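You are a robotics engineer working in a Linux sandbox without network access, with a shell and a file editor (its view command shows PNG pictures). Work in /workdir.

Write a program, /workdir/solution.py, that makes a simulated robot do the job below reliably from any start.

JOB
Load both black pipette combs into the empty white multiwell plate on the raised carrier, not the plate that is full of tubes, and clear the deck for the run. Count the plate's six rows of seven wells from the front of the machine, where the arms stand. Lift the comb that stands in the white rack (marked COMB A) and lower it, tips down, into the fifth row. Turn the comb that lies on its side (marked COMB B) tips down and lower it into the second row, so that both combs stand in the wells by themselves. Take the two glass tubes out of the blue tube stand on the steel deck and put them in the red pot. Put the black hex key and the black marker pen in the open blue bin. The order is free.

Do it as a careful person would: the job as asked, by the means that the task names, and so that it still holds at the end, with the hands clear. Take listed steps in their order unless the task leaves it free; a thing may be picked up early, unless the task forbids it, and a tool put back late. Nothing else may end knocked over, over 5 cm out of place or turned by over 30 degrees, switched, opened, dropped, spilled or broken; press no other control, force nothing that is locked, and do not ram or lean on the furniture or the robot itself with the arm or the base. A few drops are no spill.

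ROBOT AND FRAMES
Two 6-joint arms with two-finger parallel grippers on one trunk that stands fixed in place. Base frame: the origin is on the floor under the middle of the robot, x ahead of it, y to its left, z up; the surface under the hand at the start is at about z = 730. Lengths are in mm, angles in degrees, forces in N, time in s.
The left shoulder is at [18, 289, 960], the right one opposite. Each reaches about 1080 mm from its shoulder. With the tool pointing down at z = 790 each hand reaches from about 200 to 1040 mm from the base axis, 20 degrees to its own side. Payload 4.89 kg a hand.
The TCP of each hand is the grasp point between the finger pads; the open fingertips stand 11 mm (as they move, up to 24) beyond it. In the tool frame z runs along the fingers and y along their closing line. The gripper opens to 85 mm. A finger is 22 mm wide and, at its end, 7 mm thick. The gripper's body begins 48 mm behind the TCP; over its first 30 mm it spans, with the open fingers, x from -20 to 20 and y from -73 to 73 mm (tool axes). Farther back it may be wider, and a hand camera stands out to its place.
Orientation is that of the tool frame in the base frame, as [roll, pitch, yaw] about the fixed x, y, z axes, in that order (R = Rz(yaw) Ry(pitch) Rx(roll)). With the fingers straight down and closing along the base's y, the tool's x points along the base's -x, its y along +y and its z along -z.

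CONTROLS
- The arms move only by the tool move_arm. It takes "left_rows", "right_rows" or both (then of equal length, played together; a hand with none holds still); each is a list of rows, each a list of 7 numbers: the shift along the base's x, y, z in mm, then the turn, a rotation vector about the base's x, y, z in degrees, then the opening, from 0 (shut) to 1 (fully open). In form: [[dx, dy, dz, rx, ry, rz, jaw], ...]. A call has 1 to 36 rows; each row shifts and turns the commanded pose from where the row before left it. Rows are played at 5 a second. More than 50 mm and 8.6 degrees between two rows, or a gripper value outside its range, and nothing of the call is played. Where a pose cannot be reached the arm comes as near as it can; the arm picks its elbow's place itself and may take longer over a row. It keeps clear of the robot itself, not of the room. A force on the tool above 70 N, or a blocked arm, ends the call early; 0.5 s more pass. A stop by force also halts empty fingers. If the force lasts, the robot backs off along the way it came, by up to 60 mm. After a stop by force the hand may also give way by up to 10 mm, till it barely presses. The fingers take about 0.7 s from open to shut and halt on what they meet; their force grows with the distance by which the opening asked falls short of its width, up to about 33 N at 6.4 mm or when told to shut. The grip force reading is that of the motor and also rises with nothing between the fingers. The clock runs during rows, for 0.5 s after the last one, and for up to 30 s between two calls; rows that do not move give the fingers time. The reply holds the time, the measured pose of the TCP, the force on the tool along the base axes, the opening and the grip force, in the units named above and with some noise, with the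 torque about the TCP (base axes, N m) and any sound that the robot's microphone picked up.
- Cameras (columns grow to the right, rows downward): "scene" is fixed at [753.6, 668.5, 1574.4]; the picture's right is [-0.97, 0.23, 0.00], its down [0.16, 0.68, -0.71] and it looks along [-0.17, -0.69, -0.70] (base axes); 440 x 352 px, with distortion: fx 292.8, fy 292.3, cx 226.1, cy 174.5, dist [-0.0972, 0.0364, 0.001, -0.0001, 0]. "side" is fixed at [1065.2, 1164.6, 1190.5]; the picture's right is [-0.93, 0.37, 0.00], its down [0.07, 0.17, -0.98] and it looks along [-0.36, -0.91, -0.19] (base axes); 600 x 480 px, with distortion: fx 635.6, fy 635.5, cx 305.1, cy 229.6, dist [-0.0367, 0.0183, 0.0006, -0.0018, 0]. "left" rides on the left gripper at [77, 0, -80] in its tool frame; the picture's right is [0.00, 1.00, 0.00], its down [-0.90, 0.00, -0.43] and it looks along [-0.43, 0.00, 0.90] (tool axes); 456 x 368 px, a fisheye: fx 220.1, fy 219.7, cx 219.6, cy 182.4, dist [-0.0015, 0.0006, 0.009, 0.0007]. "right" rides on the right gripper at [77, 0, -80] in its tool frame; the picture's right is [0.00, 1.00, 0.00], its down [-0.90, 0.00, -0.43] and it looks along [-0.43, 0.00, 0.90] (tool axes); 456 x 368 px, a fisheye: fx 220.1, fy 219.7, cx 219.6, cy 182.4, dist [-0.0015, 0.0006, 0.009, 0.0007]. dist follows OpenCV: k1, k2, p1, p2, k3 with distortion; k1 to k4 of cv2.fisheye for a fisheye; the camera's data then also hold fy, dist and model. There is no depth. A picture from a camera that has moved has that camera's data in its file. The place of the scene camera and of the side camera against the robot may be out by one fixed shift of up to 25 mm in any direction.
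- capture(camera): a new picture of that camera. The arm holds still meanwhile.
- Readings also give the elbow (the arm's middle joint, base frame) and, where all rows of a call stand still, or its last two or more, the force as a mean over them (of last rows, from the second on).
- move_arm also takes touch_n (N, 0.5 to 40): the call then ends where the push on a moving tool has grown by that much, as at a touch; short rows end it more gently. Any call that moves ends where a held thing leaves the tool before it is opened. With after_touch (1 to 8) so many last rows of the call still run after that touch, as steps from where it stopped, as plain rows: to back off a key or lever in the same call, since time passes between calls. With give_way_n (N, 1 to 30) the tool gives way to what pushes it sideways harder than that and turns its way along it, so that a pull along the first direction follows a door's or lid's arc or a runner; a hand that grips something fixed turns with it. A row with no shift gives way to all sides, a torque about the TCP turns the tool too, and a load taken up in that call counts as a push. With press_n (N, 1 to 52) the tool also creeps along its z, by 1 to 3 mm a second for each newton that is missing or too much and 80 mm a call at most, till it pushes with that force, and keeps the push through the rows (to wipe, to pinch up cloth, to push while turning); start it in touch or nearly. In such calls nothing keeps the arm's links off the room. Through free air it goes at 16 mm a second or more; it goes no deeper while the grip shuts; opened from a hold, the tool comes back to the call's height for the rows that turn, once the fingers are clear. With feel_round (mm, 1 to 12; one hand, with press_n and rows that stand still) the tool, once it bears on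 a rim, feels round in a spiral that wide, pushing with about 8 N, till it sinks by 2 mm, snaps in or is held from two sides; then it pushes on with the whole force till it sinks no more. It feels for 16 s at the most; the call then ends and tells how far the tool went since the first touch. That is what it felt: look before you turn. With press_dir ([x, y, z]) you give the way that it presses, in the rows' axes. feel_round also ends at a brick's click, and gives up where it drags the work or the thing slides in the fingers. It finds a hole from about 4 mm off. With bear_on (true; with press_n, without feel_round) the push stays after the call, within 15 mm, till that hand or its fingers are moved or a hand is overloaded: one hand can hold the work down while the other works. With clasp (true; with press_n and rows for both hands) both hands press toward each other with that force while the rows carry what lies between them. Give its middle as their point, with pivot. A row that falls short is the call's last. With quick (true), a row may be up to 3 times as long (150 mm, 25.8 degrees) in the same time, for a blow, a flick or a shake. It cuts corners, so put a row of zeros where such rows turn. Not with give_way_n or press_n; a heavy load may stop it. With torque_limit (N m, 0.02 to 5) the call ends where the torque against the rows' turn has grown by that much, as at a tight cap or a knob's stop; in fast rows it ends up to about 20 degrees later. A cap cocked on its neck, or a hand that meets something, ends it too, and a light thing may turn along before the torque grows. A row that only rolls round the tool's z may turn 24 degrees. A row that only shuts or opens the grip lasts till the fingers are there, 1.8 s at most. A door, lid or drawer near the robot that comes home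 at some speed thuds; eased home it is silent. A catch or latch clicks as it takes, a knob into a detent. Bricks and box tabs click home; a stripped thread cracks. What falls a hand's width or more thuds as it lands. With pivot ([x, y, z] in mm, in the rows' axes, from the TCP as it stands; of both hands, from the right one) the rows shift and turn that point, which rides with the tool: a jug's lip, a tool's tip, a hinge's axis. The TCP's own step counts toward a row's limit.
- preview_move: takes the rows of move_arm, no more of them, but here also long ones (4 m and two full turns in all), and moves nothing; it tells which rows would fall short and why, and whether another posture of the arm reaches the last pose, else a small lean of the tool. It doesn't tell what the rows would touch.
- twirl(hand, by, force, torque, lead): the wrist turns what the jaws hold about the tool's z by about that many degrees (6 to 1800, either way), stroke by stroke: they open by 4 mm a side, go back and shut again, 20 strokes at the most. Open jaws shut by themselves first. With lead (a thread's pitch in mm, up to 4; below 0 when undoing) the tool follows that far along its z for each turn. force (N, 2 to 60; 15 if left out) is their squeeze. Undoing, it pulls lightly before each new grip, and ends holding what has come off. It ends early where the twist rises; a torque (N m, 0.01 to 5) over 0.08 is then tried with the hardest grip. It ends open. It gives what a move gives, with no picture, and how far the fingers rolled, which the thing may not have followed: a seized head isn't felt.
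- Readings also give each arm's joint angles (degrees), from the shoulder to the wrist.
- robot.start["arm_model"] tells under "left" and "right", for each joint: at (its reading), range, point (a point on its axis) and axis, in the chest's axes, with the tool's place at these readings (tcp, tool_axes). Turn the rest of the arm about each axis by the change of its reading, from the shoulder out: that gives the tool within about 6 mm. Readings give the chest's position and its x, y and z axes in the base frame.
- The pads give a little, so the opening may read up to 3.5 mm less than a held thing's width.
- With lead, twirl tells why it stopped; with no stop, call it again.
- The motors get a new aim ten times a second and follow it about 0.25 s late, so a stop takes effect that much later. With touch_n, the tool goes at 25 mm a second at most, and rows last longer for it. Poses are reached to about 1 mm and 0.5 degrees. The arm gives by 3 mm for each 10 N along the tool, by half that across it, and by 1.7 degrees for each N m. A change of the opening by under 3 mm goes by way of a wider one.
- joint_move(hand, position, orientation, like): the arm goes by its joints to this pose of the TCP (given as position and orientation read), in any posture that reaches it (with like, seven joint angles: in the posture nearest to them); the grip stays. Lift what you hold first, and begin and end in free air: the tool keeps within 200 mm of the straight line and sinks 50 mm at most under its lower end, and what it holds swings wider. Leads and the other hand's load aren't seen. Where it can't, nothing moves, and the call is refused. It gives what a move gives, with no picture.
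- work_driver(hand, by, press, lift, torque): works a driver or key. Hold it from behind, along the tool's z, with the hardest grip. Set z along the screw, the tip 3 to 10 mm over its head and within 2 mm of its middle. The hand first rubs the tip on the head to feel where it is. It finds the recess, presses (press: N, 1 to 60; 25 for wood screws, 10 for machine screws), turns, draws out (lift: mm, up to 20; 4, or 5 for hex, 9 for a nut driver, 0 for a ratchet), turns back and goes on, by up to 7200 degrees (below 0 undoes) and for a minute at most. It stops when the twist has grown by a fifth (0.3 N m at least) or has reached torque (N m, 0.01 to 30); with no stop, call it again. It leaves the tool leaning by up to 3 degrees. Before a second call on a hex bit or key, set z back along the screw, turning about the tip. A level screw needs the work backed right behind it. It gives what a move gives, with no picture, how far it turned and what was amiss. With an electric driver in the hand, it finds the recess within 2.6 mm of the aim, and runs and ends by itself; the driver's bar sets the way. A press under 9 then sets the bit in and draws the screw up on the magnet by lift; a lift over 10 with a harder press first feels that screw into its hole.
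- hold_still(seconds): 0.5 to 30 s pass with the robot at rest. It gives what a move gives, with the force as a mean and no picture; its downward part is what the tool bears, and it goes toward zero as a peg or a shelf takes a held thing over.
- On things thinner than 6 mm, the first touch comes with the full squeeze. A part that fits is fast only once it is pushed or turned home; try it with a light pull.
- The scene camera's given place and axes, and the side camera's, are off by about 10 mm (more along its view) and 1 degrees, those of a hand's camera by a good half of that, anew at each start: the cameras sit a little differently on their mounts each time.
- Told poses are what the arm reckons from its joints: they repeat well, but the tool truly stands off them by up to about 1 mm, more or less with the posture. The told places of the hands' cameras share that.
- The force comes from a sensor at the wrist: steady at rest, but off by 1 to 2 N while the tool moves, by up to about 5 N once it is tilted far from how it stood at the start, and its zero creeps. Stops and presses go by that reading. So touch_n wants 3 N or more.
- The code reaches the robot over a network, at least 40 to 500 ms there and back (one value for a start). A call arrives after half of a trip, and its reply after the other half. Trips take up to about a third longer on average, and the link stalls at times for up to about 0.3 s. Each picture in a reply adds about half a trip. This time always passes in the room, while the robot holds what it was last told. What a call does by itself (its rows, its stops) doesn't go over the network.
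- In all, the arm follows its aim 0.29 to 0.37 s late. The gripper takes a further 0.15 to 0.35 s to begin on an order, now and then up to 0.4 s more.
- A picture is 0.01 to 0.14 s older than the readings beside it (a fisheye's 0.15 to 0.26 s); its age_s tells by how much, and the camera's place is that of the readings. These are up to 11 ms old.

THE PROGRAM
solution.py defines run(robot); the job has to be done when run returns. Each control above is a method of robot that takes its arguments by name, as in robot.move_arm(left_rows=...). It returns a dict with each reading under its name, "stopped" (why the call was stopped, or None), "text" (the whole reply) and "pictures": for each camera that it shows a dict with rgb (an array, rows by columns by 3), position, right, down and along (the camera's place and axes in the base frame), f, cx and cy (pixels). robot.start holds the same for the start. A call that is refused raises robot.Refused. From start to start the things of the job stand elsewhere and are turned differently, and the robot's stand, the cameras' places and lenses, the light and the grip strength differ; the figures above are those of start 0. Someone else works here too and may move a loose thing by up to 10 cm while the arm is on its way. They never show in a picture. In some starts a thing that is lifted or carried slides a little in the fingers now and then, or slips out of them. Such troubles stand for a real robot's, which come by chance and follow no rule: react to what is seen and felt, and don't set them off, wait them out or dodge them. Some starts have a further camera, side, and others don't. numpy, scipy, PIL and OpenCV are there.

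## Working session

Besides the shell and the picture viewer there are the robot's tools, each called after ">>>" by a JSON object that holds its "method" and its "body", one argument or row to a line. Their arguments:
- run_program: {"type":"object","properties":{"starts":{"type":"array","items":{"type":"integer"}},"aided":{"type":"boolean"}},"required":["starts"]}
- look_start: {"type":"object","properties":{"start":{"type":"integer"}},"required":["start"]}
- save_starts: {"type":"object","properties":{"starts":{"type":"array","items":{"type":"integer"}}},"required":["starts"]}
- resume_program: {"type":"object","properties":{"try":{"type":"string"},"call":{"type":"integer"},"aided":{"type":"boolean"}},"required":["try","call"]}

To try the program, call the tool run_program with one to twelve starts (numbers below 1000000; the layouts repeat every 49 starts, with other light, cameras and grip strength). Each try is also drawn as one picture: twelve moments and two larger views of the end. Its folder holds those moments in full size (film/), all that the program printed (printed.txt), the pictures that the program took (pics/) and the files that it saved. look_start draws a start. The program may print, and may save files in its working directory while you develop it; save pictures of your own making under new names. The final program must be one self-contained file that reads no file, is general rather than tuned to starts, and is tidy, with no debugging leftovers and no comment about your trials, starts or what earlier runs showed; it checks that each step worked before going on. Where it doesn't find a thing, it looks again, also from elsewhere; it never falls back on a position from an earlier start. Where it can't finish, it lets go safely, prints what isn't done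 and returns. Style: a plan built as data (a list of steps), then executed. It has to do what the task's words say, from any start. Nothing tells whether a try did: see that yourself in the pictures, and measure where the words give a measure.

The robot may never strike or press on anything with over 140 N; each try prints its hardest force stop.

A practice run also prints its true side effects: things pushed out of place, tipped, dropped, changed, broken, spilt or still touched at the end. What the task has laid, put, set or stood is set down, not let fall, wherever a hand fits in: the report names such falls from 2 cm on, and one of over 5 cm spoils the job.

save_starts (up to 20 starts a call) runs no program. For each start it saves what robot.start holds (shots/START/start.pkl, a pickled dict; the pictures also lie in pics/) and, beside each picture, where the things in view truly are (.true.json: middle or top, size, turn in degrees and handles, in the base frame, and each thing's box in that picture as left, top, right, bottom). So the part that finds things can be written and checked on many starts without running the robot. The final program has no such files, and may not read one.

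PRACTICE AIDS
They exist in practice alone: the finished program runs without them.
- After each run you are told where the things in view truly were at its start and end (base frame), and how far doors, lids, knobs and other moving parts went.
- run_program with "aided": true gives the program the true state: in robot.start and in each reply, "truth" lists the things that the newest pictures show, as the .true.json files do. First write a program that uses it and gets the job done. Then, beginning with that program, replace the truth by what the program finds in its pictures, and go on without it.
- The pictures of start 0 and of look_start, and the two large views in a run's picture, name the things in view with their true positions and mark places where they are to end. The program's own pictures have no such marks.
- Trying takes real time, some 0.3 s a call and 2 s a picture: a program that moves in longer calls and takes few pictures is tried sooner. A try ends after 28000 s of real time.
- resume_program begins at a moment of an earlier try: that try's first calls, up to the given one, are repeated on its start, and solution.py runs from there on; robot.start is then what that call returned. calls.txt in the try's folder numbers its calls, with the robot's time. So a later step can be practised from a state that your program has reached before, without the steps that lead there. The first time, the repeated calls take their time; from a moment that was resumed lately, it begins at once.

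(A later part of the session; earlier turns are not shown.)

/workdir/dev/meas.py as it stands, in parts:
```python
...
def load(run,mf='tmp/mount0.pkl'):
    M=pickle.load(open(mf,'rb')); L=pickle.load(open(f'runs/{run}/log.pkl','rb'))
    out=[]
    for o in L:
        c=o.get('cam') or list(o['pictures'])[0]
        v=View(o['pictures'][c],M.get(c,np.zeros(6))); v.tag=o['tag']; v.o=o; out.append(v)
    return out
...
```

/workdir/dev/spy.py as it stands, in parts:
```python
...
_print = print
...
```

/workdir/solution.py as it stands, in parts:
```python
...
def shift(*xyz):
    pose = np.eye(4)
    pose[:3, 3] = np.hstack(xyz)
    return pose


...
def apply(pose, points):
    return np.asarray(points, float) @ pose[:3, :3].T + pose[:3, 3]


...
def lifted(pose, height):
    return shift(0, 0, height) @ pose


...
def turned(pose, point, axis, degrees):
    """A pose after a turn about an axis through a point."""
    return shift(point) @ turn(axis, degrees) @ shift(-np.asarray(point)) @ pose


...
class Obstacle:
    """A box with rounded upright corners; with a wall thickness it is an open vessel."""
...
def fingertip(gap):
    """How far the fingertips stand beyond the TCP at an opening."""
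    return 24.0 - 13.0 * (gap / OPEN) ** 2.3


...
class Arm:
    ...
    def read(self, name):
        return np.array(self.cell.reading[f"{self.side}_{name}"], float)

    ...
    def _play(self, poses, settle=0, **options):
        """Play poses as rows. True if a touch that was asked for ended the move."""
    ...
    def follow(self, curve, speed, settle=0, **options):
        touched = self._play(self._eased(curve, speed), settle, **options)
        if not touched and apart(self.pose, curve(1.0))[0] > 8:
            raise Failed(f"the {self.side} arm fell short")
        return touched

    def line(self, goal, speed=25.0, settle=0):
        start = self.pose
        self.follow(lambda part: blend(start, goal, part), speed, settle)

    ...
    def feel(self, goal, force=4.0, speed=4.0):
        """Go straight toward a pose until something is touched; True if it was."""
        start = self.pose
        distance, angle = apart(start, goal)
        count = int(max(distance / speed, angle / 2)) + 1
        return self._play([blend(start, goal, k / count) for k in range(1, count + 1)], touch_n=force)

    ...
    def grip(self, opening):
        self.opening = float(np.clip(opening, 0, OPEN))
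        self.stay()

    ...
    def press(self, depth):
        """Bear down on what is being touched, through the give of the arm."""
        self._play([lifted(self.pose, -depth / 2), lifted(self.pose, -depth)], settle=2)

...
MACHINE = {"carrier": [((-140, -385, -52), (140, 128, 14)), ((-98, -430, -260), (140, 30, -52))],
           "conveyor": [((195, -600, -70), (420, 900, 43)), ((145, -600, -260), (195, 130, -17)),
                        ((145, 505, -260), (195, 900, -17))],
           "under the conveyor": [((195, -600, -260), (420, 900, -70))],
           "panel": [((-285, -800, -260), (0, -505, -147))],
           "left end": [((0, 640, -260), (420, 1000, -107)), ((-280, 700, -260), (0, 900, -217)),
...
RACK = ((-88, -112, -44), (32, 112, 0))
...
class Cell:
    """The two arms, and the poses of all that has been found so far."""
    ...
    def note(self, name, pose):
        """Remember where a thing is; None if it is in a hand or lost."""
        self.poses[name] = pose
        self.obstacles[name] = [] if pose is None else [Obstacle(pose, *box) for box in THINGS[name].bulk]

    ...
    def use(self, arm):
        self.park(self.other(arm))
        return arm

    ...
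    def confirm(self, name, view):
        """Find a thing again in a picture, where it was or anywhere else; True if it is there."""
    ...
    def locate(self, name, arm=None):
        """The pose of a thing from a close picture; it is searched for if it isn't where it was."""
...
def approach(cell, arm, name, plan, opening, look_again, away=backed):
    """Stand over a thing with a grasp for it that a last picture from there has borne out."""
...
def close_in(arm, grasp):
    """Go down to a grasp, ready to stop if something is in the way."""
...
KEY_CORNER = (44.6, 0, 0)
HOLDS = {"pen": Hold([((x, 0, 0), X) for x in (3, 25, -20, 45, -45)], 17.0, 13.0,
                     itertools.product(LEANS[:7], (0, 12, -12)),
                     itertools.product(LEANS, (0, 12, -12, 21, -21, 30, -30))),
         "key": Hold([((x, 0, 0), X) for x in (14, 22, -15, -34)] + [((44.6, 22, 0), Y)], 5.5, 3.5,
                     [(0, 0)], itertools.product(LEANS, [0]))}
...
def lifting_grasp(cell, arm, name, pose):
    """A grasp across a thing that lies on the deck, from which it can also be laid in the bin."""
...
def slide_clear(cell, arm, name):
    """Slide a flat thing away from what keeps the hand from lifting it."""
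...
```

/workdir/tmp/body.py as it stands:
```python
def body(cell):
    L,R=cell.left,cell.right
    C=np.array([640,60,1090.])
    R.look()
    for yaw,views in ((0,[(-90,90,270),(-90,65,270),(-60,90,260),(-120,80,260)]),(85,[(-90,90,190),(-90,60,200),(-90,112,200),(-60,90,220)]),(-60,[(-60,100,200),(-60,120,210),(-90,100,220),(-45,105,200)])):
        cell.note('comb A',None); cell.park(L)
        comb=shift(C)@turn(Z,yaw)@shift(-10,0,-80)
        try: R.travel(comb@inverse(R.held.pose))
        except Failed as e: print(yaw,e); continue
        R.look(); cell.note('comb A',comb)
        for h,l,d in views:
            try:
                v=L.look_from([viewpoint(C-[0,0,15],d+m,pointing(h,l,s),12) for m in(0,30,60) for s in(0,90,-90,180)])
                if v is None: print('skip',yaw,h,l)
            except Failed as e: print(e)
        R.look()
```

```bash
cd /workdir && cat src/p3_shape.py; sed -n 1,181p src/p4_things.py
```

```text
# ---------------------------------------------------------------- shapes and their edges

# How the outline of a part shows: (layer, sign of inside against outside or 0, weight)
BLACK, WHITE, PLAIN = [(GREY, -1, 1.0)], [(GREY, 1, 1.0)], [(GREY, 0, 1.0)]
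GLASS, CREAM = [(GREY, 0, 0.5)], [(GREY, 0, 1.0), (YELLOW, 1, 1.0)]


class Solid:
    """A convex part between two rings of corners."""

    def __init__(self, lower, upper, look, opaque=True, crease=0.5):
        self.corners, self.look, self.opaque, self.crease = np.r_[lower, upper], look, opaque, crease
        count, middle = len(lower), self.corners.mean(0)
        this, following = np.arange(count), np.roll(np.arange(count), -1)
        faces = [[a, b, b + count] for a, b in zip(this, following)]
        faces = self.corners[faces + [[0, 1, 2], [count, count + 1, count + 2]]]
        normals = unit(np.cross(faces[:, 1] - faces[:, 0], faces[:, 2] - faces[:, 0]))
        self.normals = normals * np.sign(((faces[:, 0] - middle) * normals).sum(1))[:, None]
        self.offsets = (faces[:, 0] * self.normals).sum(1)
        self.ends = self.corners[np.r_[np.c_[this, following], np.c_[this, following] + count,
                                       np.c_[following, following + count]]]
        self.sides = np.c_[np.tile(this, 3), np.r_[this * 0 + count, this * 0 + count + 1, following]]
        self.sharp = self.normals[self.sides].prod(1).sum(1) < 0.75

    def edges(self, eye, spacing):
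        """Points on the edges that face an eye, their outward directions and how they show."""
        facing = (self.normals @ eye > self.offsets)[self.sides].sum(1)
        chosen = np.flatnonzero((facing == 1) | ((facing == 2) & self.sharp & (self.crease > 0)))
        runs = self.ends[chosen, 1] - self.ends[chosen, 0]
        outward = unit(np.cross(runs, self.ends[chosen, 0] - eye))
        outward *= np.sign((outward * self.normals[self.sides[chosen]].sum(1)).sum(1))[:, None]
        sights = self.ends[chosen].mean(1) - eye
        lengths = np.linalg.norm(np.cross(runs, unit(sights)), axis=1) / np.linalg.norm(sights, axis=1)
        passed = np.r_[0, np.cumsum(lengths)]
        marks = np.arange(spacing / 2, passed[-1], spacing)
        edge = np.searchsorted(passed, marks) - 1
        points = self.ends[chosen[edge], 0] + runs[edge] * ((marks - passed[edge]) / lengths[edge])[:, None]
        rows, outline = np.c_[points, outward[edge]], facing[chosen[edge]] == 1
        groups = [(outline, look) for look in self.look] + [(~outline, (GREY, 0, self.crease))]
        return np.vstack([np.c_[rows[mask], np.tile(look, (mask.sum(), 1))] for mask, look in groups])

    def hides(self, eye, points):
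        """Which points lie behind or inside this part."""
        start = self.normals @ eye - self.offsets + 0.05
        slope = (points - eye) @ self.normals.T
        cut = -start / np.where(np.abs(slope) < 1e-9, 1e-9, slope)
        enter, leave = np.where(slope < 0, cut, 0).max(1), np.where(slope >= 0, cut, 1).min(1)
        return enter < leave


def prism(ring, low, high, look, pose=np.eye(4), taper=1.0, **options):
    ring, middle = np.array(ring, float), np.mean(ring, 0)
    lower = np.c_[ring, np.full(len(ring), low)]
    upper = np.c_[middle + (ring - middle) * taper, np.full(len(ring), high)]
    return Solid(apply(pose, lower), apply(pose, upper), look, **options)


def block(low, high, look, **options):
    ring = [(low[0], low[1]), (high[0], low[1]), (high[0], high[1]), (low[0], high[1])]
    return prism(ring, low[2], high[2], look, **options)


def rod(x, y, radius, low, high, look, **options):
    angles = np.radians(np.arange(0, 360, 15))
    return prism(np.c_[np.cos(angles), np.sin(angles)] * radius + [x, y], low, high, look, **options)


def moved(pose, moves, about):
    """A pose after each of some small moves (shift and rotation vector) in the frame given."""
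    steps = np.tile(np.eye(4), (len(moves), 1, 1))
    steps[:, :3, :3] = Rotation.from_rotvec(moves[:, 3:], degrees=True).as_matrix()
    steps[:, :3, 3] = moves[:, :3]
    return about @ steps @ inverse(about) @ pose


def best_fit(fits):
    return max(fits, key=lambda fit: fit[0], default=(0.0, None))


class Shape:
    """Convex parts that can be fitted to the edges in pictures.

    The grain is the size of its features. A slim shape would also fit any line or corner,
    so it has to show all of its four sides. Tones are points that look dark, and points that look light.
    """

    def __init__(self, parts, grain, slim=False, tones=None):
        self.parts, self.grain, self.slim, self.tones = parts, grain, slim, tones
        self.corners = np.vstack([part.corners for part in parts])

    def edges(self, view, pose, spacing=4.0):
        """Rows of point, outward direction, layer, sign and weight in view, and the weight out of it."""
        eye = apply(inverse(pose), view.eye)
        rows = np.vstack([part.edges(eye, spacing / view.focal[0]) for part in self.parts])
        for part in self.parts:
            if part.opaque:
                rows = rows[~part.hides(eye, rows[:, :3] + 0.1 * rows[:, 3:6])]
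        shown = view.shows(apply(pose, rows[:, :3]))
        return rows[shown], rows[~shown, 8].sum()

    def coarseness(self, view, pose):
        """The grain in pixels."""
        return self.grain * view.focal[0] / np.linalg.norm(apply(pose, self.corners.mean(0)) - view.eye)

    @staticmethod
    def _drawn(view, pose, rows):
        pixels = view.project(apply(pose, rows[:, :3]))
        return pixels, unit(view.project(apply(pose, rows[:, :3] + 0.3 * rows[:, 3:6])) - pixels)

    @staticmethod
    def _steps(view, rows, pixels, outward, scale):
        """The step across each edge, signed as expected, and the step that counts as a full one."""
        image = view.layers(0.6 * scale)
        inner, outer = pick(image, pixels - scale * outward), pick(image, pixels + scale * outward)
        layer = rows[:, 6].astype(int)
        step = (inner - outer)[..., np.arange(len(rows)), layer]
        full = FULL_CONTRAST[layer] * ((inner + outer)[..., GREY] / 2 + 25)
        return np.where(rows[:, 7] == 0, np.abs(step), step * rows[:, 7]), full

    def _toned(self, views, trials):
        """How well the pictures show the shape's tones at some poses, from 0 to 1."""
        if self.tones is None or not views:
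            return np.ones(len(trials))
        dark, light = (np.median([pick(view.grey, view.project(apply_each(trials, points))) for view in views], (0, 2))
                       for points in self.tones)
        return np.clip(2.2 * (1 - dark / (light + 1)), 0.1, 1)

    def agreement(self, views, trials, coarse):
        """How well the pictures show the shape's edges at poses close to the first one."""
        total, weight = np.zeros(len(trials)), 1.0
        for view in views:
            scale = np.clip(np.round(2 * coarse * self.coarseness(view, trials[0])) / 2, 1.5, 8)
            rows, unseen = self.edges(view, trials[0], 2.5 * scale)
            pixels = view.project(apply_each(trials, rows[:, :3]))
            step, full = self._steps(view, rows, pixels, self._drawn(view, trials[0], rows)[1], scale)
            total += (np.tanh(step / full) * (pick(view.field, pixels) > 0)) @ rows[:, 8]
            weight += rows[:, 8].sum() + 0.25 * unseen
        return total / weight * self._toned(views, trials)

    def score(self, views, pose):
        """The part of the shape's edges that meets sharp edges in the pictures."""
        met, shown, hidden = np.zeros(4), np.full(4, 0.25), 0.0
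        for view in views:
            rows, unseen = self.edges(view, pose, 3.0 if self.slim else 4.0)
            misses, weights = self._misses(view, pose, rows, 2.5)
            side = np.round(np.arctan2(rows[:, 4], rows[:, 3]) * 2 / np.pi).astype(int) % 4
            met += np.bincount(side, weights * np.exp(-0.5 * (misses / 1.2) ** 2), 4)
            shown += np.bincount(side, rows[:, 8], 4)
            hidden += unseen
        whole = met.sum() / (shown.sum() + 0.25 * hidden)
        return (np.sqrt(whole * (met / shown).min()) if self.slim else whole) * self._toned(views, pose[None])[0]

    def search(self, views, pose, spread, about):
        """(score, pose) of the best fit within about the spread (mm and degrees, in the frame given) of a guess."""
        random, best, width = np.random.default_rng(1), np.zeros(6), np.array(spread, float)
        for coarse in (1.0, 1.0, 0.8, 0.6, 0.5, 0.4, 0.3):
            moves = np.r_[[best], best + width * random.standard_normal((300, 6))]
            value = self.agreement(views, moved(pose, moves, about), coarse)
            value -= 0.002 * ((moves / np.maximum(spread, 1e-6)) ** 2).sum(1)
            leaders = moves[np.argsort(-value)[:10]]
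            best, width = leaders[0], 0.35 * width + 0.65 * np.sqrt(((leaders - leaders[0]) ** 2).mean(0))
        poses = [self.refine(views, pose, spread, about, move) for move in (best, np.zeros(6))]
        return best_fit((self.score(views, pose), pose) for pose in poses)

    def refine(self, views, pose, spread, about, move=np.zeros(6)):
        """Pull the shape's edges onto the nearest edges of the pictures."""
        stiffness = 4 / np.maximum(spread, 1e-3) ** 2
        for reach in (3.5, 3.0, 2.5, 2.0, 2.0, 1.5):
            now, *nudged = moved(pose, move + np.r_[[np.zeros(6)], 0.05 * np.eye(6)], about)
            found = []
            for view in views:
                rows = self.edges(view, now)[0]
                pixels, outward = self._drawn(view, now, rows)
                slopes = [((view.project(apply(trial, rows[:, :3])) - pixels) * outward).sum(1) / 0.05
                          for trial in nudged]
                found.append((np.transpose(slopes), *self._misses(view, now, rows, reach)))
            slopes, misses, weights = map(np.concatenate, zip(*found))
            step = np.zeros(6)
            for _ in range(5):
                trusted = slopes.T * weights / (1 + ((misses - slopes @ step) / (0.4 * reach)) ** 2) ** 2
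                step = np.linalg.solve(trusted @ slopes + np.diag(stiffness), trusted @ misses - stiffness * move)
            move = move + step
        return moved(pose, move[None], about)[0]

    def _misses(self, view, pose, rows, reach):
        """How far outward of each edge point the picture has an edge, and how much that counts."""
        pixels, outward = self._drawn(view, pose, rows)
        offsets = np.arange(-reach - 0.5, reach + 0.6, 0.5)
        step, full = self._steps(view, rows, pixels + offsets[:, None, None] * outward, outward, 1.0)
        offsets, before, middle, after = offsets[1:-1], step[:-2], step[1:-1], step[2:]
        strength = np.tanh(middle / full[1:-1]).clip(0) * (middle >= before) * (middle > after)
        best = (strength * np.exp(-0.5 * (offsets[:, None] / reach) ** 2)).argmax(0), np.arange(len(rows))
        between = 0.25 * (after - before)[best] / np.maximum((2 * middle - before - after)[best], 1e-6)
        return offsets[best[0]] + between.clip(-0.25, 0.25), rows[:, 8] * strength[best] ** 1.5


# ---------------------------------------------------------------- the things of the job

class Rest:
    """A way to lie on a level surface, and a point that then stands out in a layer of the picture."""

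    def __init__(self, layer, mark, attitude=np.eye(4)):
        self.layer, self.mark, self.attitude = layer, mark, attitude


class Thing:
    """A kind of thing: its shape, the room it takes, how it can lie, and the least score of a true fit.

    After a turn by the period it looks the same.
    """

    def __init__(self, shape, bulk, rests, least, period=360):
        self.shape, self.bulk, self.rests, self.least, self.period = shape, bulk, rests, least, period
        self.middle = (shape.corners.min(0) + shape.corners.max(0)) / 2
        self.radius = np.linalg.norm(shape.corners - self.middle, axis=1).max()
        self.points = np.vstack([box_points(*box[:2], 14) for box in bulk])

    def lowest(self, pose):
        return apply(pose, self.shape.corners)[:, 2].min()

    def track(self, views, pose, reach=2.0, free=False):
        """(score, pose) of the best fit within some grains of a pose; on the same level unless free."""
        spread = reach * self.shape.grain
        swing = np.degrees(spread / self.radius) if self.period else 0.0
        return self.shape.search(views, pose, [spread, spread, spread * free, swing * free, swing * free, swing],
                                 shift(apply(pose, self.middle)))

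    def settle(self, views, score, pose):
        """Follow a fit out of its level for as long as it gets better."""
        for _ in range(4 * (pose is not None)):
            more, free = self.track(views, pose, 0.8, free=True)
            if more < score + 0.01:
                break
            score, pose = more, free
        return score, pose

    def guesses(self, view, rest, level, allowed):
        """Rough (agreement, pose) pairs: the best few for each patch of marks in a picture."""
        step, found = 1.3 * self.shape.grain, []
        lever = np.linalg.norm(self.shape.corners - rest.mark, axis=1).max()
        stride = 30 / np.ceil(30 / np.degrees(1.3 * step / lever))
        fan = sorted(np.arange(stride / 2 - 15, 15, stride), key=abs) if self.period else [0]
        mark = apply(rest.attitude, rest.mark)
        centred = shift(-mark[:2], level - min(self.lowest(rest.attitude), 0)) @ rest.attitude
        spots = view.on_level(view.marks(rest.layer), apply(centred, rest.mark)[2])
        steep = unit(view.eye - spots)[:, 2] > 0.6
        spots = np.unique(np.round(spots[steep & allowed(spots) & view.shows(spots), :2] / step), axis=0)
        patches = np.floor(spots * step / 90)
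        for patch in np.unique(patches, axis=0):
            here, best = spots[(patches == patch).all(1)] * step, []
            here = here[np.argsort(np.linalg.norm(here - here.mean(0), axis=1))]
            for yaw in range(0, self.period or 1, 30):
                trials = np.repeat([turn(Z, yaw + more) @ centred for more in fan], len(here), axis=0)
                trials[:, :2, 3] += np.tile(here, (len(fan), 1))
                value = self.shape.agreement([view], trials, 1.0)
                best.append((value.max(), trials[value.argmax()]))
            found += sorted(best, key=lambda guess: -guess[0])[:4]
        return found

    def spot(self, views, rest, level, allowed):
        """(score, pose) of the best fit anywhere in the pictures that is allowed."""
        def showing(pose):
            return [view for view in views if view.shows(apply(pose, [rest.mark]))[0]]

        guesses = [(value + self.shape.agreement(showing(pose), pose[None], 1.0)[0], pose)
                   for view in views for value, pose in self.guesses(view, rest, level, allowed)
                   if showing(pose) and allowed(apply(pose, self.points)).mean() > 0.7]
        tried = []
        for _, pose in sorted(guesses, key=lambda guess: -guess[0]):
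            if len(tried) < 8 and all(np.any(np.greater(apart(pose, other), (self.shape.grain, 10)))
                                      for other in tried):
                tried.append(pose)
        return best_fit(self.track(showing(pose), pose, 1.2) for pose in tried)


def pipette(y=0.0):
    """The parts of one glass tube that stands on its white tip."""
    return [rod(0, y, 4, 3.4, 17.1, PLAIN, crease=0), rod(0, y, 7.3, 25.6, 90.3, GLASS, opaque=False, crease=0),
            rod(0, y, 11.5, 90.3, 92, PLAIN, opaque=False, crease=0)]


def comb_shape():
    """Origin at the middle tip, x from the glass toward the back plate, z along the handle."""
    parts = [block((0, -100, 61), (25, 100, 89.9), BLACK, crease=0),
             block((9.6, -100, 52.5), (25, 100, 62), BLACK, crease=0),
             block((11.5, -100, 87), (25, 100, 100.3), BLACK, crease=0),
             block((25, -100, 60.5), (30.2, 100, 100.3), PLAIN), block((11.5, -100, 100.3), (30.2, 100, 105.2), PLAIN),
             block((5.1, -51.5, 105.2), (30.6, 51.5, 114), CREAM), block((2.7, -29, 114), (31, 29, 120.8), CREAM),
             block((-0.5, -100, 76.8), (0.5, 100, 81.2), WHITE, crease=0), rod(HANDLE_X, 0, 12.5, 120.8, 161, PLAIN)]
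    for y in WELLS.holes[:7, 1]:
        parts += pipette(y) + [rod(0, y, 8.2, 76.8, 81.2, GLASS, crease=0)]
    return Shape(parts, 6.0)


def bin_shape():
    """Origin under the middle of the floor, x toward the low front."""
    blue = dict(look=[(BLUE, 1, 1.0)], crease=0)
    walls = [prism([(side * 66, 0), (side * 70, 0), (side * 75, 124.5), (side * 71, 124.5)], -114, 114,
                   pose=turn(unit(X + Y + Z), 120), **blue) for side in (-1, 1)]
    return Shape(walls + [block((-111, -69, 0), (111, 69, 5), **blue), block((111, -69, 0), (117, 69, 69), **blue),
                          block((-112, -72, 0), (-110, 72, 114), **blue),
                          block((-117, -74, 113), (-107, 74, 124.5), **blue)], 14.0)


HANDLE_X = 16.5
FLOOR = 5.0                                  # of the pot and the bin, above the deck
LYING = shift(0, 0, 9) @ turn(Y, 90)

COMB = Thing(comb_shape(),
             [((-7, -92, 0), (7, 92, 52)), ((-12, -101, 52), (31, 101, 105)), ((3, -52, 105), (31, 52, 121)),
              ((4, -12.5, 121), (29, 12.5, 161), 12.5)],
             [Rest(GREY, (14, 14, 58), turn(Y, 90)), Rest(DETAIL, (30, 0, 108), turn(Y, -86))], 0.33)
BIN = Thing(bin_shape(),
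            [((-118, -76, 0), (118, -66.5, 65)), ((-118, -76, 65), (118, -69.5, 126)),
             ((-118, 66.5, 0), (118, 76, 65)), ((-118, 69.5, 65), (118, 76, 126)),
             ((-118, -76, 0), (-109, 76, 110)), ((-118, -76, 110), (-100, 76, 126)),
             ((108, -76, 0), (118, 76, 70))],
            [Rest(BLUE, (0, 0, 60))], 0.2)
POT = Thing(Shape([rod(0, 0, 38.7, 0, 86, [(RED, 1, 1.0)], taper=1.22, crease=0)], 10.0),
            [((-47, -47, 0), (47, 47, 86), 47, 5)], [Rest(RED, (0, 0, 60))], 0.3, period=0)
STAND = Thing(Shape([block((-20.3, -92.7, 15), (20.3, 92.7, 50.5), [(BLUE, 1, 1.0)])], 8.0),
              [((-21, -93, 0), (21, 93, 50)), ((-25, -97, 0), (25, 97, 9))], [Rest(BLUE, (0, 0, 50))], 0.3, period=180)
TUBE = Thing(Shape(pipette(), 3.0),
             [((-7.5, -7.5, 0), (7.5, 7.5, 88), 7.5), ((-11.5, -11.5, 88), (11.5, 11.5, 92), 11.5)],
             [], 0.2)
PEN = Thing(Shape([rod(0, 0, 9, 18, 67, BLACK, pose=LYING, crease=0.7),
                   rod(0, 0, 8.3, -60.5, 18, GLASS, pose=LYING, crease=0),
                   rod(0, 0, 8.4, -67.5, -60.5, BLACK, pose=LYING, crease=0.7)], 6.0, slim=True,
                  tones=[[(x, 0, 9) for x in np.linspace(*span, 7)] for span in ((28, 60), (-50, 8))]),
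            [((-68, -9, 0), (68, 9, 18))], [Rest(GREY, (42, 0, 9))], 0.4)
KEY = Thing(Shape([block((-47.5, -2.5, 1), (44, 2.5, 4), BLACK, crease=0),
                   block((42.5, 1, 1), (47.5, 33, 4), BLACK, crease=0)], 3.5, slim=True),
            [((-48, -3, 0), (48, 3, 5)), ((42, -3, 0), (48, 33, 5))],
            [Rest(GREY, (20, 0, 2.5), shift(0, 0, 2.5) @ turn(X, roll) @ shift(0, 0, -2.5)) for roll in (0, 180)], 0.4)

# How a lying tube shows in the relief: (brightness, from and to along it, from and to beside its axis)
TUBE_PATTERN = [(1.2, 2, 16, -1, 4), (-0.8, 17, 22, -1, 4), (0.45, 23, 95, -1, 2.5),
                (-0.55, 24, 90, 5.5, 8), (-1.3, 89, 94, 7, 12)]


def lying_tubes(views, middle, reach, pitch=1.25):
    """(likeness, pose) of what looks most like a tube on the deck near a point, the best first.

    Glass on steel has next to no edges, so the pictures are laid over each other on the deck
    and their fine detail is compared with the pattern of a tube.
    """
    span = np.arange(-reach - 55, reach + 55, pitch)
    ground = np.stack(np.meshgrid(span + middle[0], span + middle[1], [DECK + 8]), -1)[:, :, 0]
    sheet, count = np.zeros((2, len(span), len(span)), np.float32)
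    for view in views:
        shown = view.shows(ground.reshape(-1, 3)).reshape(sheet.shape) & (unit(view.eye - ground)[..., 2] > 0.6)
        shown = cv2.erode(shown.astype(np.uint8), np.ones((9, 9), np.uint8))
        sheet += np.tanh(pick(view.relief(), view.project(ground)) / 0.03) * shown
        count += shown
    sheet /= np.maximum(count, 1)
    power = sheet ** 2 + np.where(count > 0, 0.004, 0.1).astype(np.float32)
    xs, ys = np.meshgrid(*[np.arange(-48, 49) * pitch] * 2)
    found = []
    for yaw in range(0, 360, 3):
        local = (xs + 1j * ys) * np.exp(-1j * np.radians(yaw))
        along, beside = local.real + 46, np.abs(local.imag)
        pattern = sum(value * ((a < along) & (along < b) & (c < beside) & (beside < d))
                      for value, a, b, c, d in TUBE_PATTERN)
        window = ((-8 < along) & (along < 100) & (beside < 17)).astype(float)
        pattern = (cv2.GaussianBlur(pattern, (0, 0), 1.0) - cv2.GaussianBlur(pattern, (0, 0), 2.6)) * window
        likeness = cv2.filter2D(sheet, -1, pattern / np.linalg.norm(pattern)) \
            / np.sqrt(cv2.filter2D(power, -1, window).clip(1e-3))
        likeness[np.hypot(*np.meshgrid(span, span)) > reach] = 0
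        top = np.unravel_index(likeness.argmax(), likeness.shape)
        found.append((likeness[top], shift(ground[top]) @ turn(Z, yaw) @ turn(Y, 86) @ shift(0, 0, -46)))
    distinct = []
    for fit in sorted(found, key=lambda fit: -fit[0]):
        if all(np.linalg.norm(apply(fit[1] - pose, TUBE.middle)) > 40 for _, pose in distinct):
            distinct.append(fit)
    return distinct
```

```bash
cd /workdir && cat dev/resume.py; cat dev/resume2.py; cat mk.sh; cat dev/sub.py; ls dev; sed -n 96,120p dev/lib.py
```

```text
"""python3 dev/resume.py RUN PIC body.py : builds solution.py that rebuilds the cell as at that picture and runs body(cell)"""
import sys,pickle,base64,subprocess,glob,numpy as np
run,k,body=sys.argv[1],int(sys.argv[2]),sys.argv[3]
d=pickle.load(open(f'/workdir/runs/{run}/log.pkl','rb')); e=d['log'][k]
def plain(x):
    if isinstance(x,np.ndarray): return x.tolist()
    if isinstance(x,dict): return {k:plain(v) for k,v in x.items()}
    if isinstance(x,(list,tuple)): return [plain(v) for v in x]
    if isinstance(x,np.generic): return x.item()
    return x
S=plain(dict(start={k:v for k,v in d['start'].items() if k in('arm_model','chest position')},state={k:v for k,v in e['state'].items() if k!='text'},**{k:e[k] for k in('poses','plate','rack','mounts','held')}))
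src=''.join(open(f).read() for f in sorted(glob.glob('/workdir/src/p[0-9]_*.py')))
src+=f'''
_S={S!r}
def run(robot):
    robot.start={{**_S['start'],**_S['state'],**robot.start}}; robot.last=robot.start
    cell=Cell(robot); A=np.array
    cell.plate,cell.rack=A(_S['plate']),A(_S['rack'])
    for k in('unseen deck','unseen machine'): cell.obstacles.pop(k,None)
    cell.obstacles.update({{n:[Obstacle(cell.plate,*b) for b in bs] for n,bs in MACHINE.items()}}); cell.obstacles['rack']=[Obstacle(cell.rack,*RACK)]
    for n,p in _S['poses'].items(): cell.note(n,None if p is None else A(p))
    for a in(cell.left,cell.right):
        a.mount=A(_S['mounts'][a.side]); a.opening=min(a.gap,85.)
        if a.side in _S['held']:
            n,p=_S['held'][a.side]; a.held=Held(n,A(p),a.gap,[a.pose,a.pose]); a.opening=0.0 if n!='tube' else 18.5
    body(cell)
'''+open(body).read()+open('/workdir/dev/spy.py').read()
open('/workdir/solution.py','w').write(src); print('call',e['call'])
"""python3 dev/resume2.py RUN:CALL:NAME ... : one build that resumes any of these moments (spy call numbers) and loads comb NAME"""
import sys,pickle,glob,re,numpy as np
def plain(x):
    if isinstance(x,np.ndarray): return x.tolist()
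    if isinstance(x,dict): return {k:plain(v) for k,v in x.items()}
    if isinstance(x,(list,tuple)): return [plain(v) for v in x]
    if isinstance(x,np.generic): return x.item()
    return x
SS=[]
for a in sys.argv[1:]:
    run,call,name=a.split(':'); call=int(call)
    d=pickle.load(open(f'/workdir/runs/{run}/log.pkl','rb')); e=[e for e in d['log'] if e['call']>call][0]
    line=[l for l in open(f'/workdir/runs/{run}/trace.txt') if l.startswith(f'{call} t')][0]
    t=float(line.split()[1][1:]); at=eval(re.search(r'-> (\[.*?\])',line)[1])
    SS.append(plain(dict(t=t,at=at,name=name,start={k:v for k,v in d['start'].items() if k in('arm_model','chest position')},**{k:e[k] for k in('poses','plate','rack','mounts')})))
    print(run,t,at,[l.strip()[:50] for l in open(f'/workdir/runs/{run}/calls.txt') if re.match(rf'\s*({call}|{call+1}|{call+2})\b',l)])
src=''.join(open(f).read() for f in sorted(glob.glob('/workdir/src/p[0-9]_*.py')))
src+=f'''
_SS={SS!r}
def run(robot):
    A=np.array
    _S=min(_SS,key=lambda s:min(np.linalg.norm(A(s['at'])-robot.start[h+'_position']) for h in('left','right')))
    robot.start={{**_S['start'],**robot.start}}; robot.last=robot.start
    cell=Cell(robot)
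    cell.plate,cell.rack=A(_S['plate']),A(_S['rack'])
    for k in('unseen deck','unseen machine'): cell.obstacles.pop(k,None)
    cell.obstacles.update({{n:[Obstacle(cell.plate,*b) for b in bs] for n,bs in MACHINE.items()}}); cell.obstacles['rack']=[Obstacle(cell.rack,*RACK)]
    for n,p in _S['poses'].items(): cell.note(n,None if p is None else A(p))
    for a in(cell.left,cell.right):
        a.mount=A(_S['mounts'][a.side]); a.opening=min(a.gap,85.)
    name='comb '+_S['name'][0]; cell.lose(name,shift(A(_S['at'])-[15,0,140]))
    looks=Cell.lookouts; Cell.lookouts=lambda c,n:looks(c,n)[:6]
    for k in _S['name']:
        for _ in range(4):
            try: load_comb(cell,'comb '+k,5 if k=='A' else 2); print('ok',k); break
            except Failed as e:
                print(k,e); recover(cell)
                if isinstance(e,Lost): return
        else: return
'''+open('/workdir/dev/spy.py').read()
open('/workdir/solution.py','w').write(src)
#!/bin/bash
cd /workdir; cat src/p[0-9]_*.py "$@" > solution.py; python3 -m py_compile solution.py && wc -l solution.py
def sub(p,*pairs):
    p='/workdir/src/'+p; s=open(p).read()
    for a,b in zip(pairs[::2],pairs[1::2]):
        assert s.count(a)==1,(p,a,s.count(a)); s=s.replace(a,b)
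    open(p,'w').write(s)
def between(p,a,b,new):
    p='/workdir/src/'+p; s=open(p).read(); i=s.index(a); j=s.index(b,i+1) if b else len(s)
    open(p,'w').write(s[:i]+new+s[j:])
a1.py
a2.py
a3.py
a4.py
a5.py
a6.py
a7.py
a8.py
a9.py
b1.py
base.py
c1.py
c10.py
c11.py
c2.py
c3.py
c4.py
c5.py
c6.py
c7.py
c8.py
c9.py
collect.py
d1.py
d2.py
d3.py
drop.py
e1.py
e2.py
e3.py
e4.py
e5.py
fp.py
fp2.py
heldset.py
heldtest.py
kin.py
lib.py
m2.py
m3.py
m4.py
m5.py
meas.py
mock.py
mont.py
pics.py
resume.py
resume2.py
skip.py
spy.py
sub.py
t1.py
t2.py
t3.py
t4.py
tab.py
tr.sh
truth.py
up.py
vis.py
    def __init__(s,start): s.start=start
def cell_at(run,k):
    log,start=loadlog(run); e=log[k]
    if 'arm_model' not in start: start=loadlog('013_start4')[1]
    c=Cell(FakeRobot({**start,**e['state']})); c.plate,c.rack=e['plate'],e['rack']
    for n in('unseen deck','unseen machine'): c.obstacles.pop(n,None)
    c.obstacles.update({n:[Obstacle(c.plate,*b) for b in bs] for n,bs in MACHINE.items()}); c.obstacles['rack']=[Obstacle(c.rack,*RACK)]
    for n,p in e['poses'].items(): c.note(n,p)
    for a in (c.left,c.right): a.mount=e['mounts'][a.side]
    return c
```

```bash
cd /workdir && cat > dev/key.py <<'E'
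"""python3 dev/key.py body.py RUN... : aided build for experiments on the key, with the cell taken from the logs"""
import sys,pickle,glob,numpy as np
def plain(x):
    if isinstance(x,np.ndarray): return x.tolist()
    if isinstance(x,dict): return {k:plain(v) for k,v in x.items()}
    if isinstance(x,(list,tuple)): return [plain(v) for v in x]
    if isinstance(x,np.generic): return x.item()
    return x
SS=[]
for run in sys.argv[2:]:
    d=pickle.load(open(f'/workdir/runs/{run}/log.pkl','rb')); e=[e for e in d['log'] if 'discard' in e['tag']][0]
    SS.append(plain(dict(at=d['start']['right_position'],**{k:e[k] for k in('poses','plate','rack','mounts')})))
src=''.join(open(f).read() for f in sorted(glob.glob('/workdir/src/p[0-9]_*.py')))
src+=f'''
_SS={SS!r}
def run(robot):
    A=np.array
    _S=min(_SS,key=lambda s:np.linalg.norm(A(s['at'])-robot.start['right_position']))
    cell=Cell(robot)
    cell.plate,cell.rack=A(_S['plate']),A(_S['rack'])
    for k in('unseen deck','unseen machine'): cell.obstacles.pop(k,None)
    cell.obstacles.update({{n:[Obstacle(cell.plate,*b) for b in bs] for n,bs in MACHINE.items()}}); cell.obstacles['rack']=[Obstacle(cell.rack,*RACK)]
    for n,p in _S['poses'].items(): cell.note(n,None if p is None else A(p))
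    for a in(cell.left,cell.right): a.mount=A(_S['mounts'][a.side])
    body(cell)
'''+open(sys.argv[1]).read()+open('/workdir/dev/spy.py').read()
open('/workdir/solution.py','w').write(src)
E
cat > tmp/kb.py <<'E'

def rock2(grasp, key, angle, deep):
    tip = apply(grasp, (0, 0, fingertip(0)))
    axis = np.cross(Z, grasp[:3, 0]) * np.sign(grasp[:3, 0] @ (apply(key, KEY_CORNER) - tip))
    return lambda part: lifted(turned(grasp, tip, axis, angle * part), 11 * abs(np.sin(np.radians(angle * part))) - deep)
def body(cell):
    arm = cell.use(cell.right); hold = HOLDS['key']
    cell.locate('key', arm)
    try: lifting_grasp(cell, arm, 'key', cell.poses['key'])
    except Failed: slide_clear(cell, arm, 'key')
    st = lambda: f"{arm.gap:.1f}/g{float(arm.read('grasp_force')):.0f}/F{arm.read('contact_force')[2]:.0f}"
    for opening, pre, angle, deep in VARIANTS:
        out = f"open{opening} pre{pre} rock{angle} deep{deep}: "
        try:
            grasp = approach(cell, arm, 'key', lambda p: lifting_grasp(cell, arm, 'key', p), hold.gap, lambda view: cell.confirm('key', view))
            close_in(arm, lifted(grasp, 6)); arm.feel(lifted(grasp, -5), 4.0, 1.0); touch = arm.pose; arm.press(2.5)
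            key = cell.poses['key']
            if pre: arm.grip(pre)
            arm.grip(opening); out += st()
            if angle:
                curve = rock2(touch, key, angle, deep)
                arm.follow(curve, 10, settle=2); out += ' r ' + st()
                arm.follow(lambda p: curve(1 - p), 10, settle=2); out += ' b ' + st()
            if arm.gap > 4.8:
                arm.line(lifted(touch, 15), 20, settle=2); out += ' up ' + st()
                p = arm.pose
                arm._play([shift(12,12,0) @ p, shift(-12,-12,8) @ p, shift(12,-12,0) @ p, p], settle=2); out += ' sh ' + st()
                arm.feel(lifted(touch, -1), 4.0, 2.0)
            arm.grip(14); arm.line(lifted(touch, 60), 20)
        except Failed as e:
            out += ' ' + str(e)[:40]; arm.grip(14); arm.line(lifted(arm.pose, 60), 20); cell.note('key', key); cell.locate('key', arm)
        _print(out)
VARIANTS = [(3.5,0,15,.5),(3.5,0,8,.5),(3.5,0,0,0),(4.8,0,15,.5),(3.5,0,15,2.5),(3.5,0,-15,.5),(4.2,8,15,.5),(3.5,0,5,.5),(3.5,0,11,2.5),(0,0,0,0)]
E
python3 dev/key.py tmp/kb.py 032_start219 032_start222 032_start218 032_start217 032_start224
```

```text
(no output)
```

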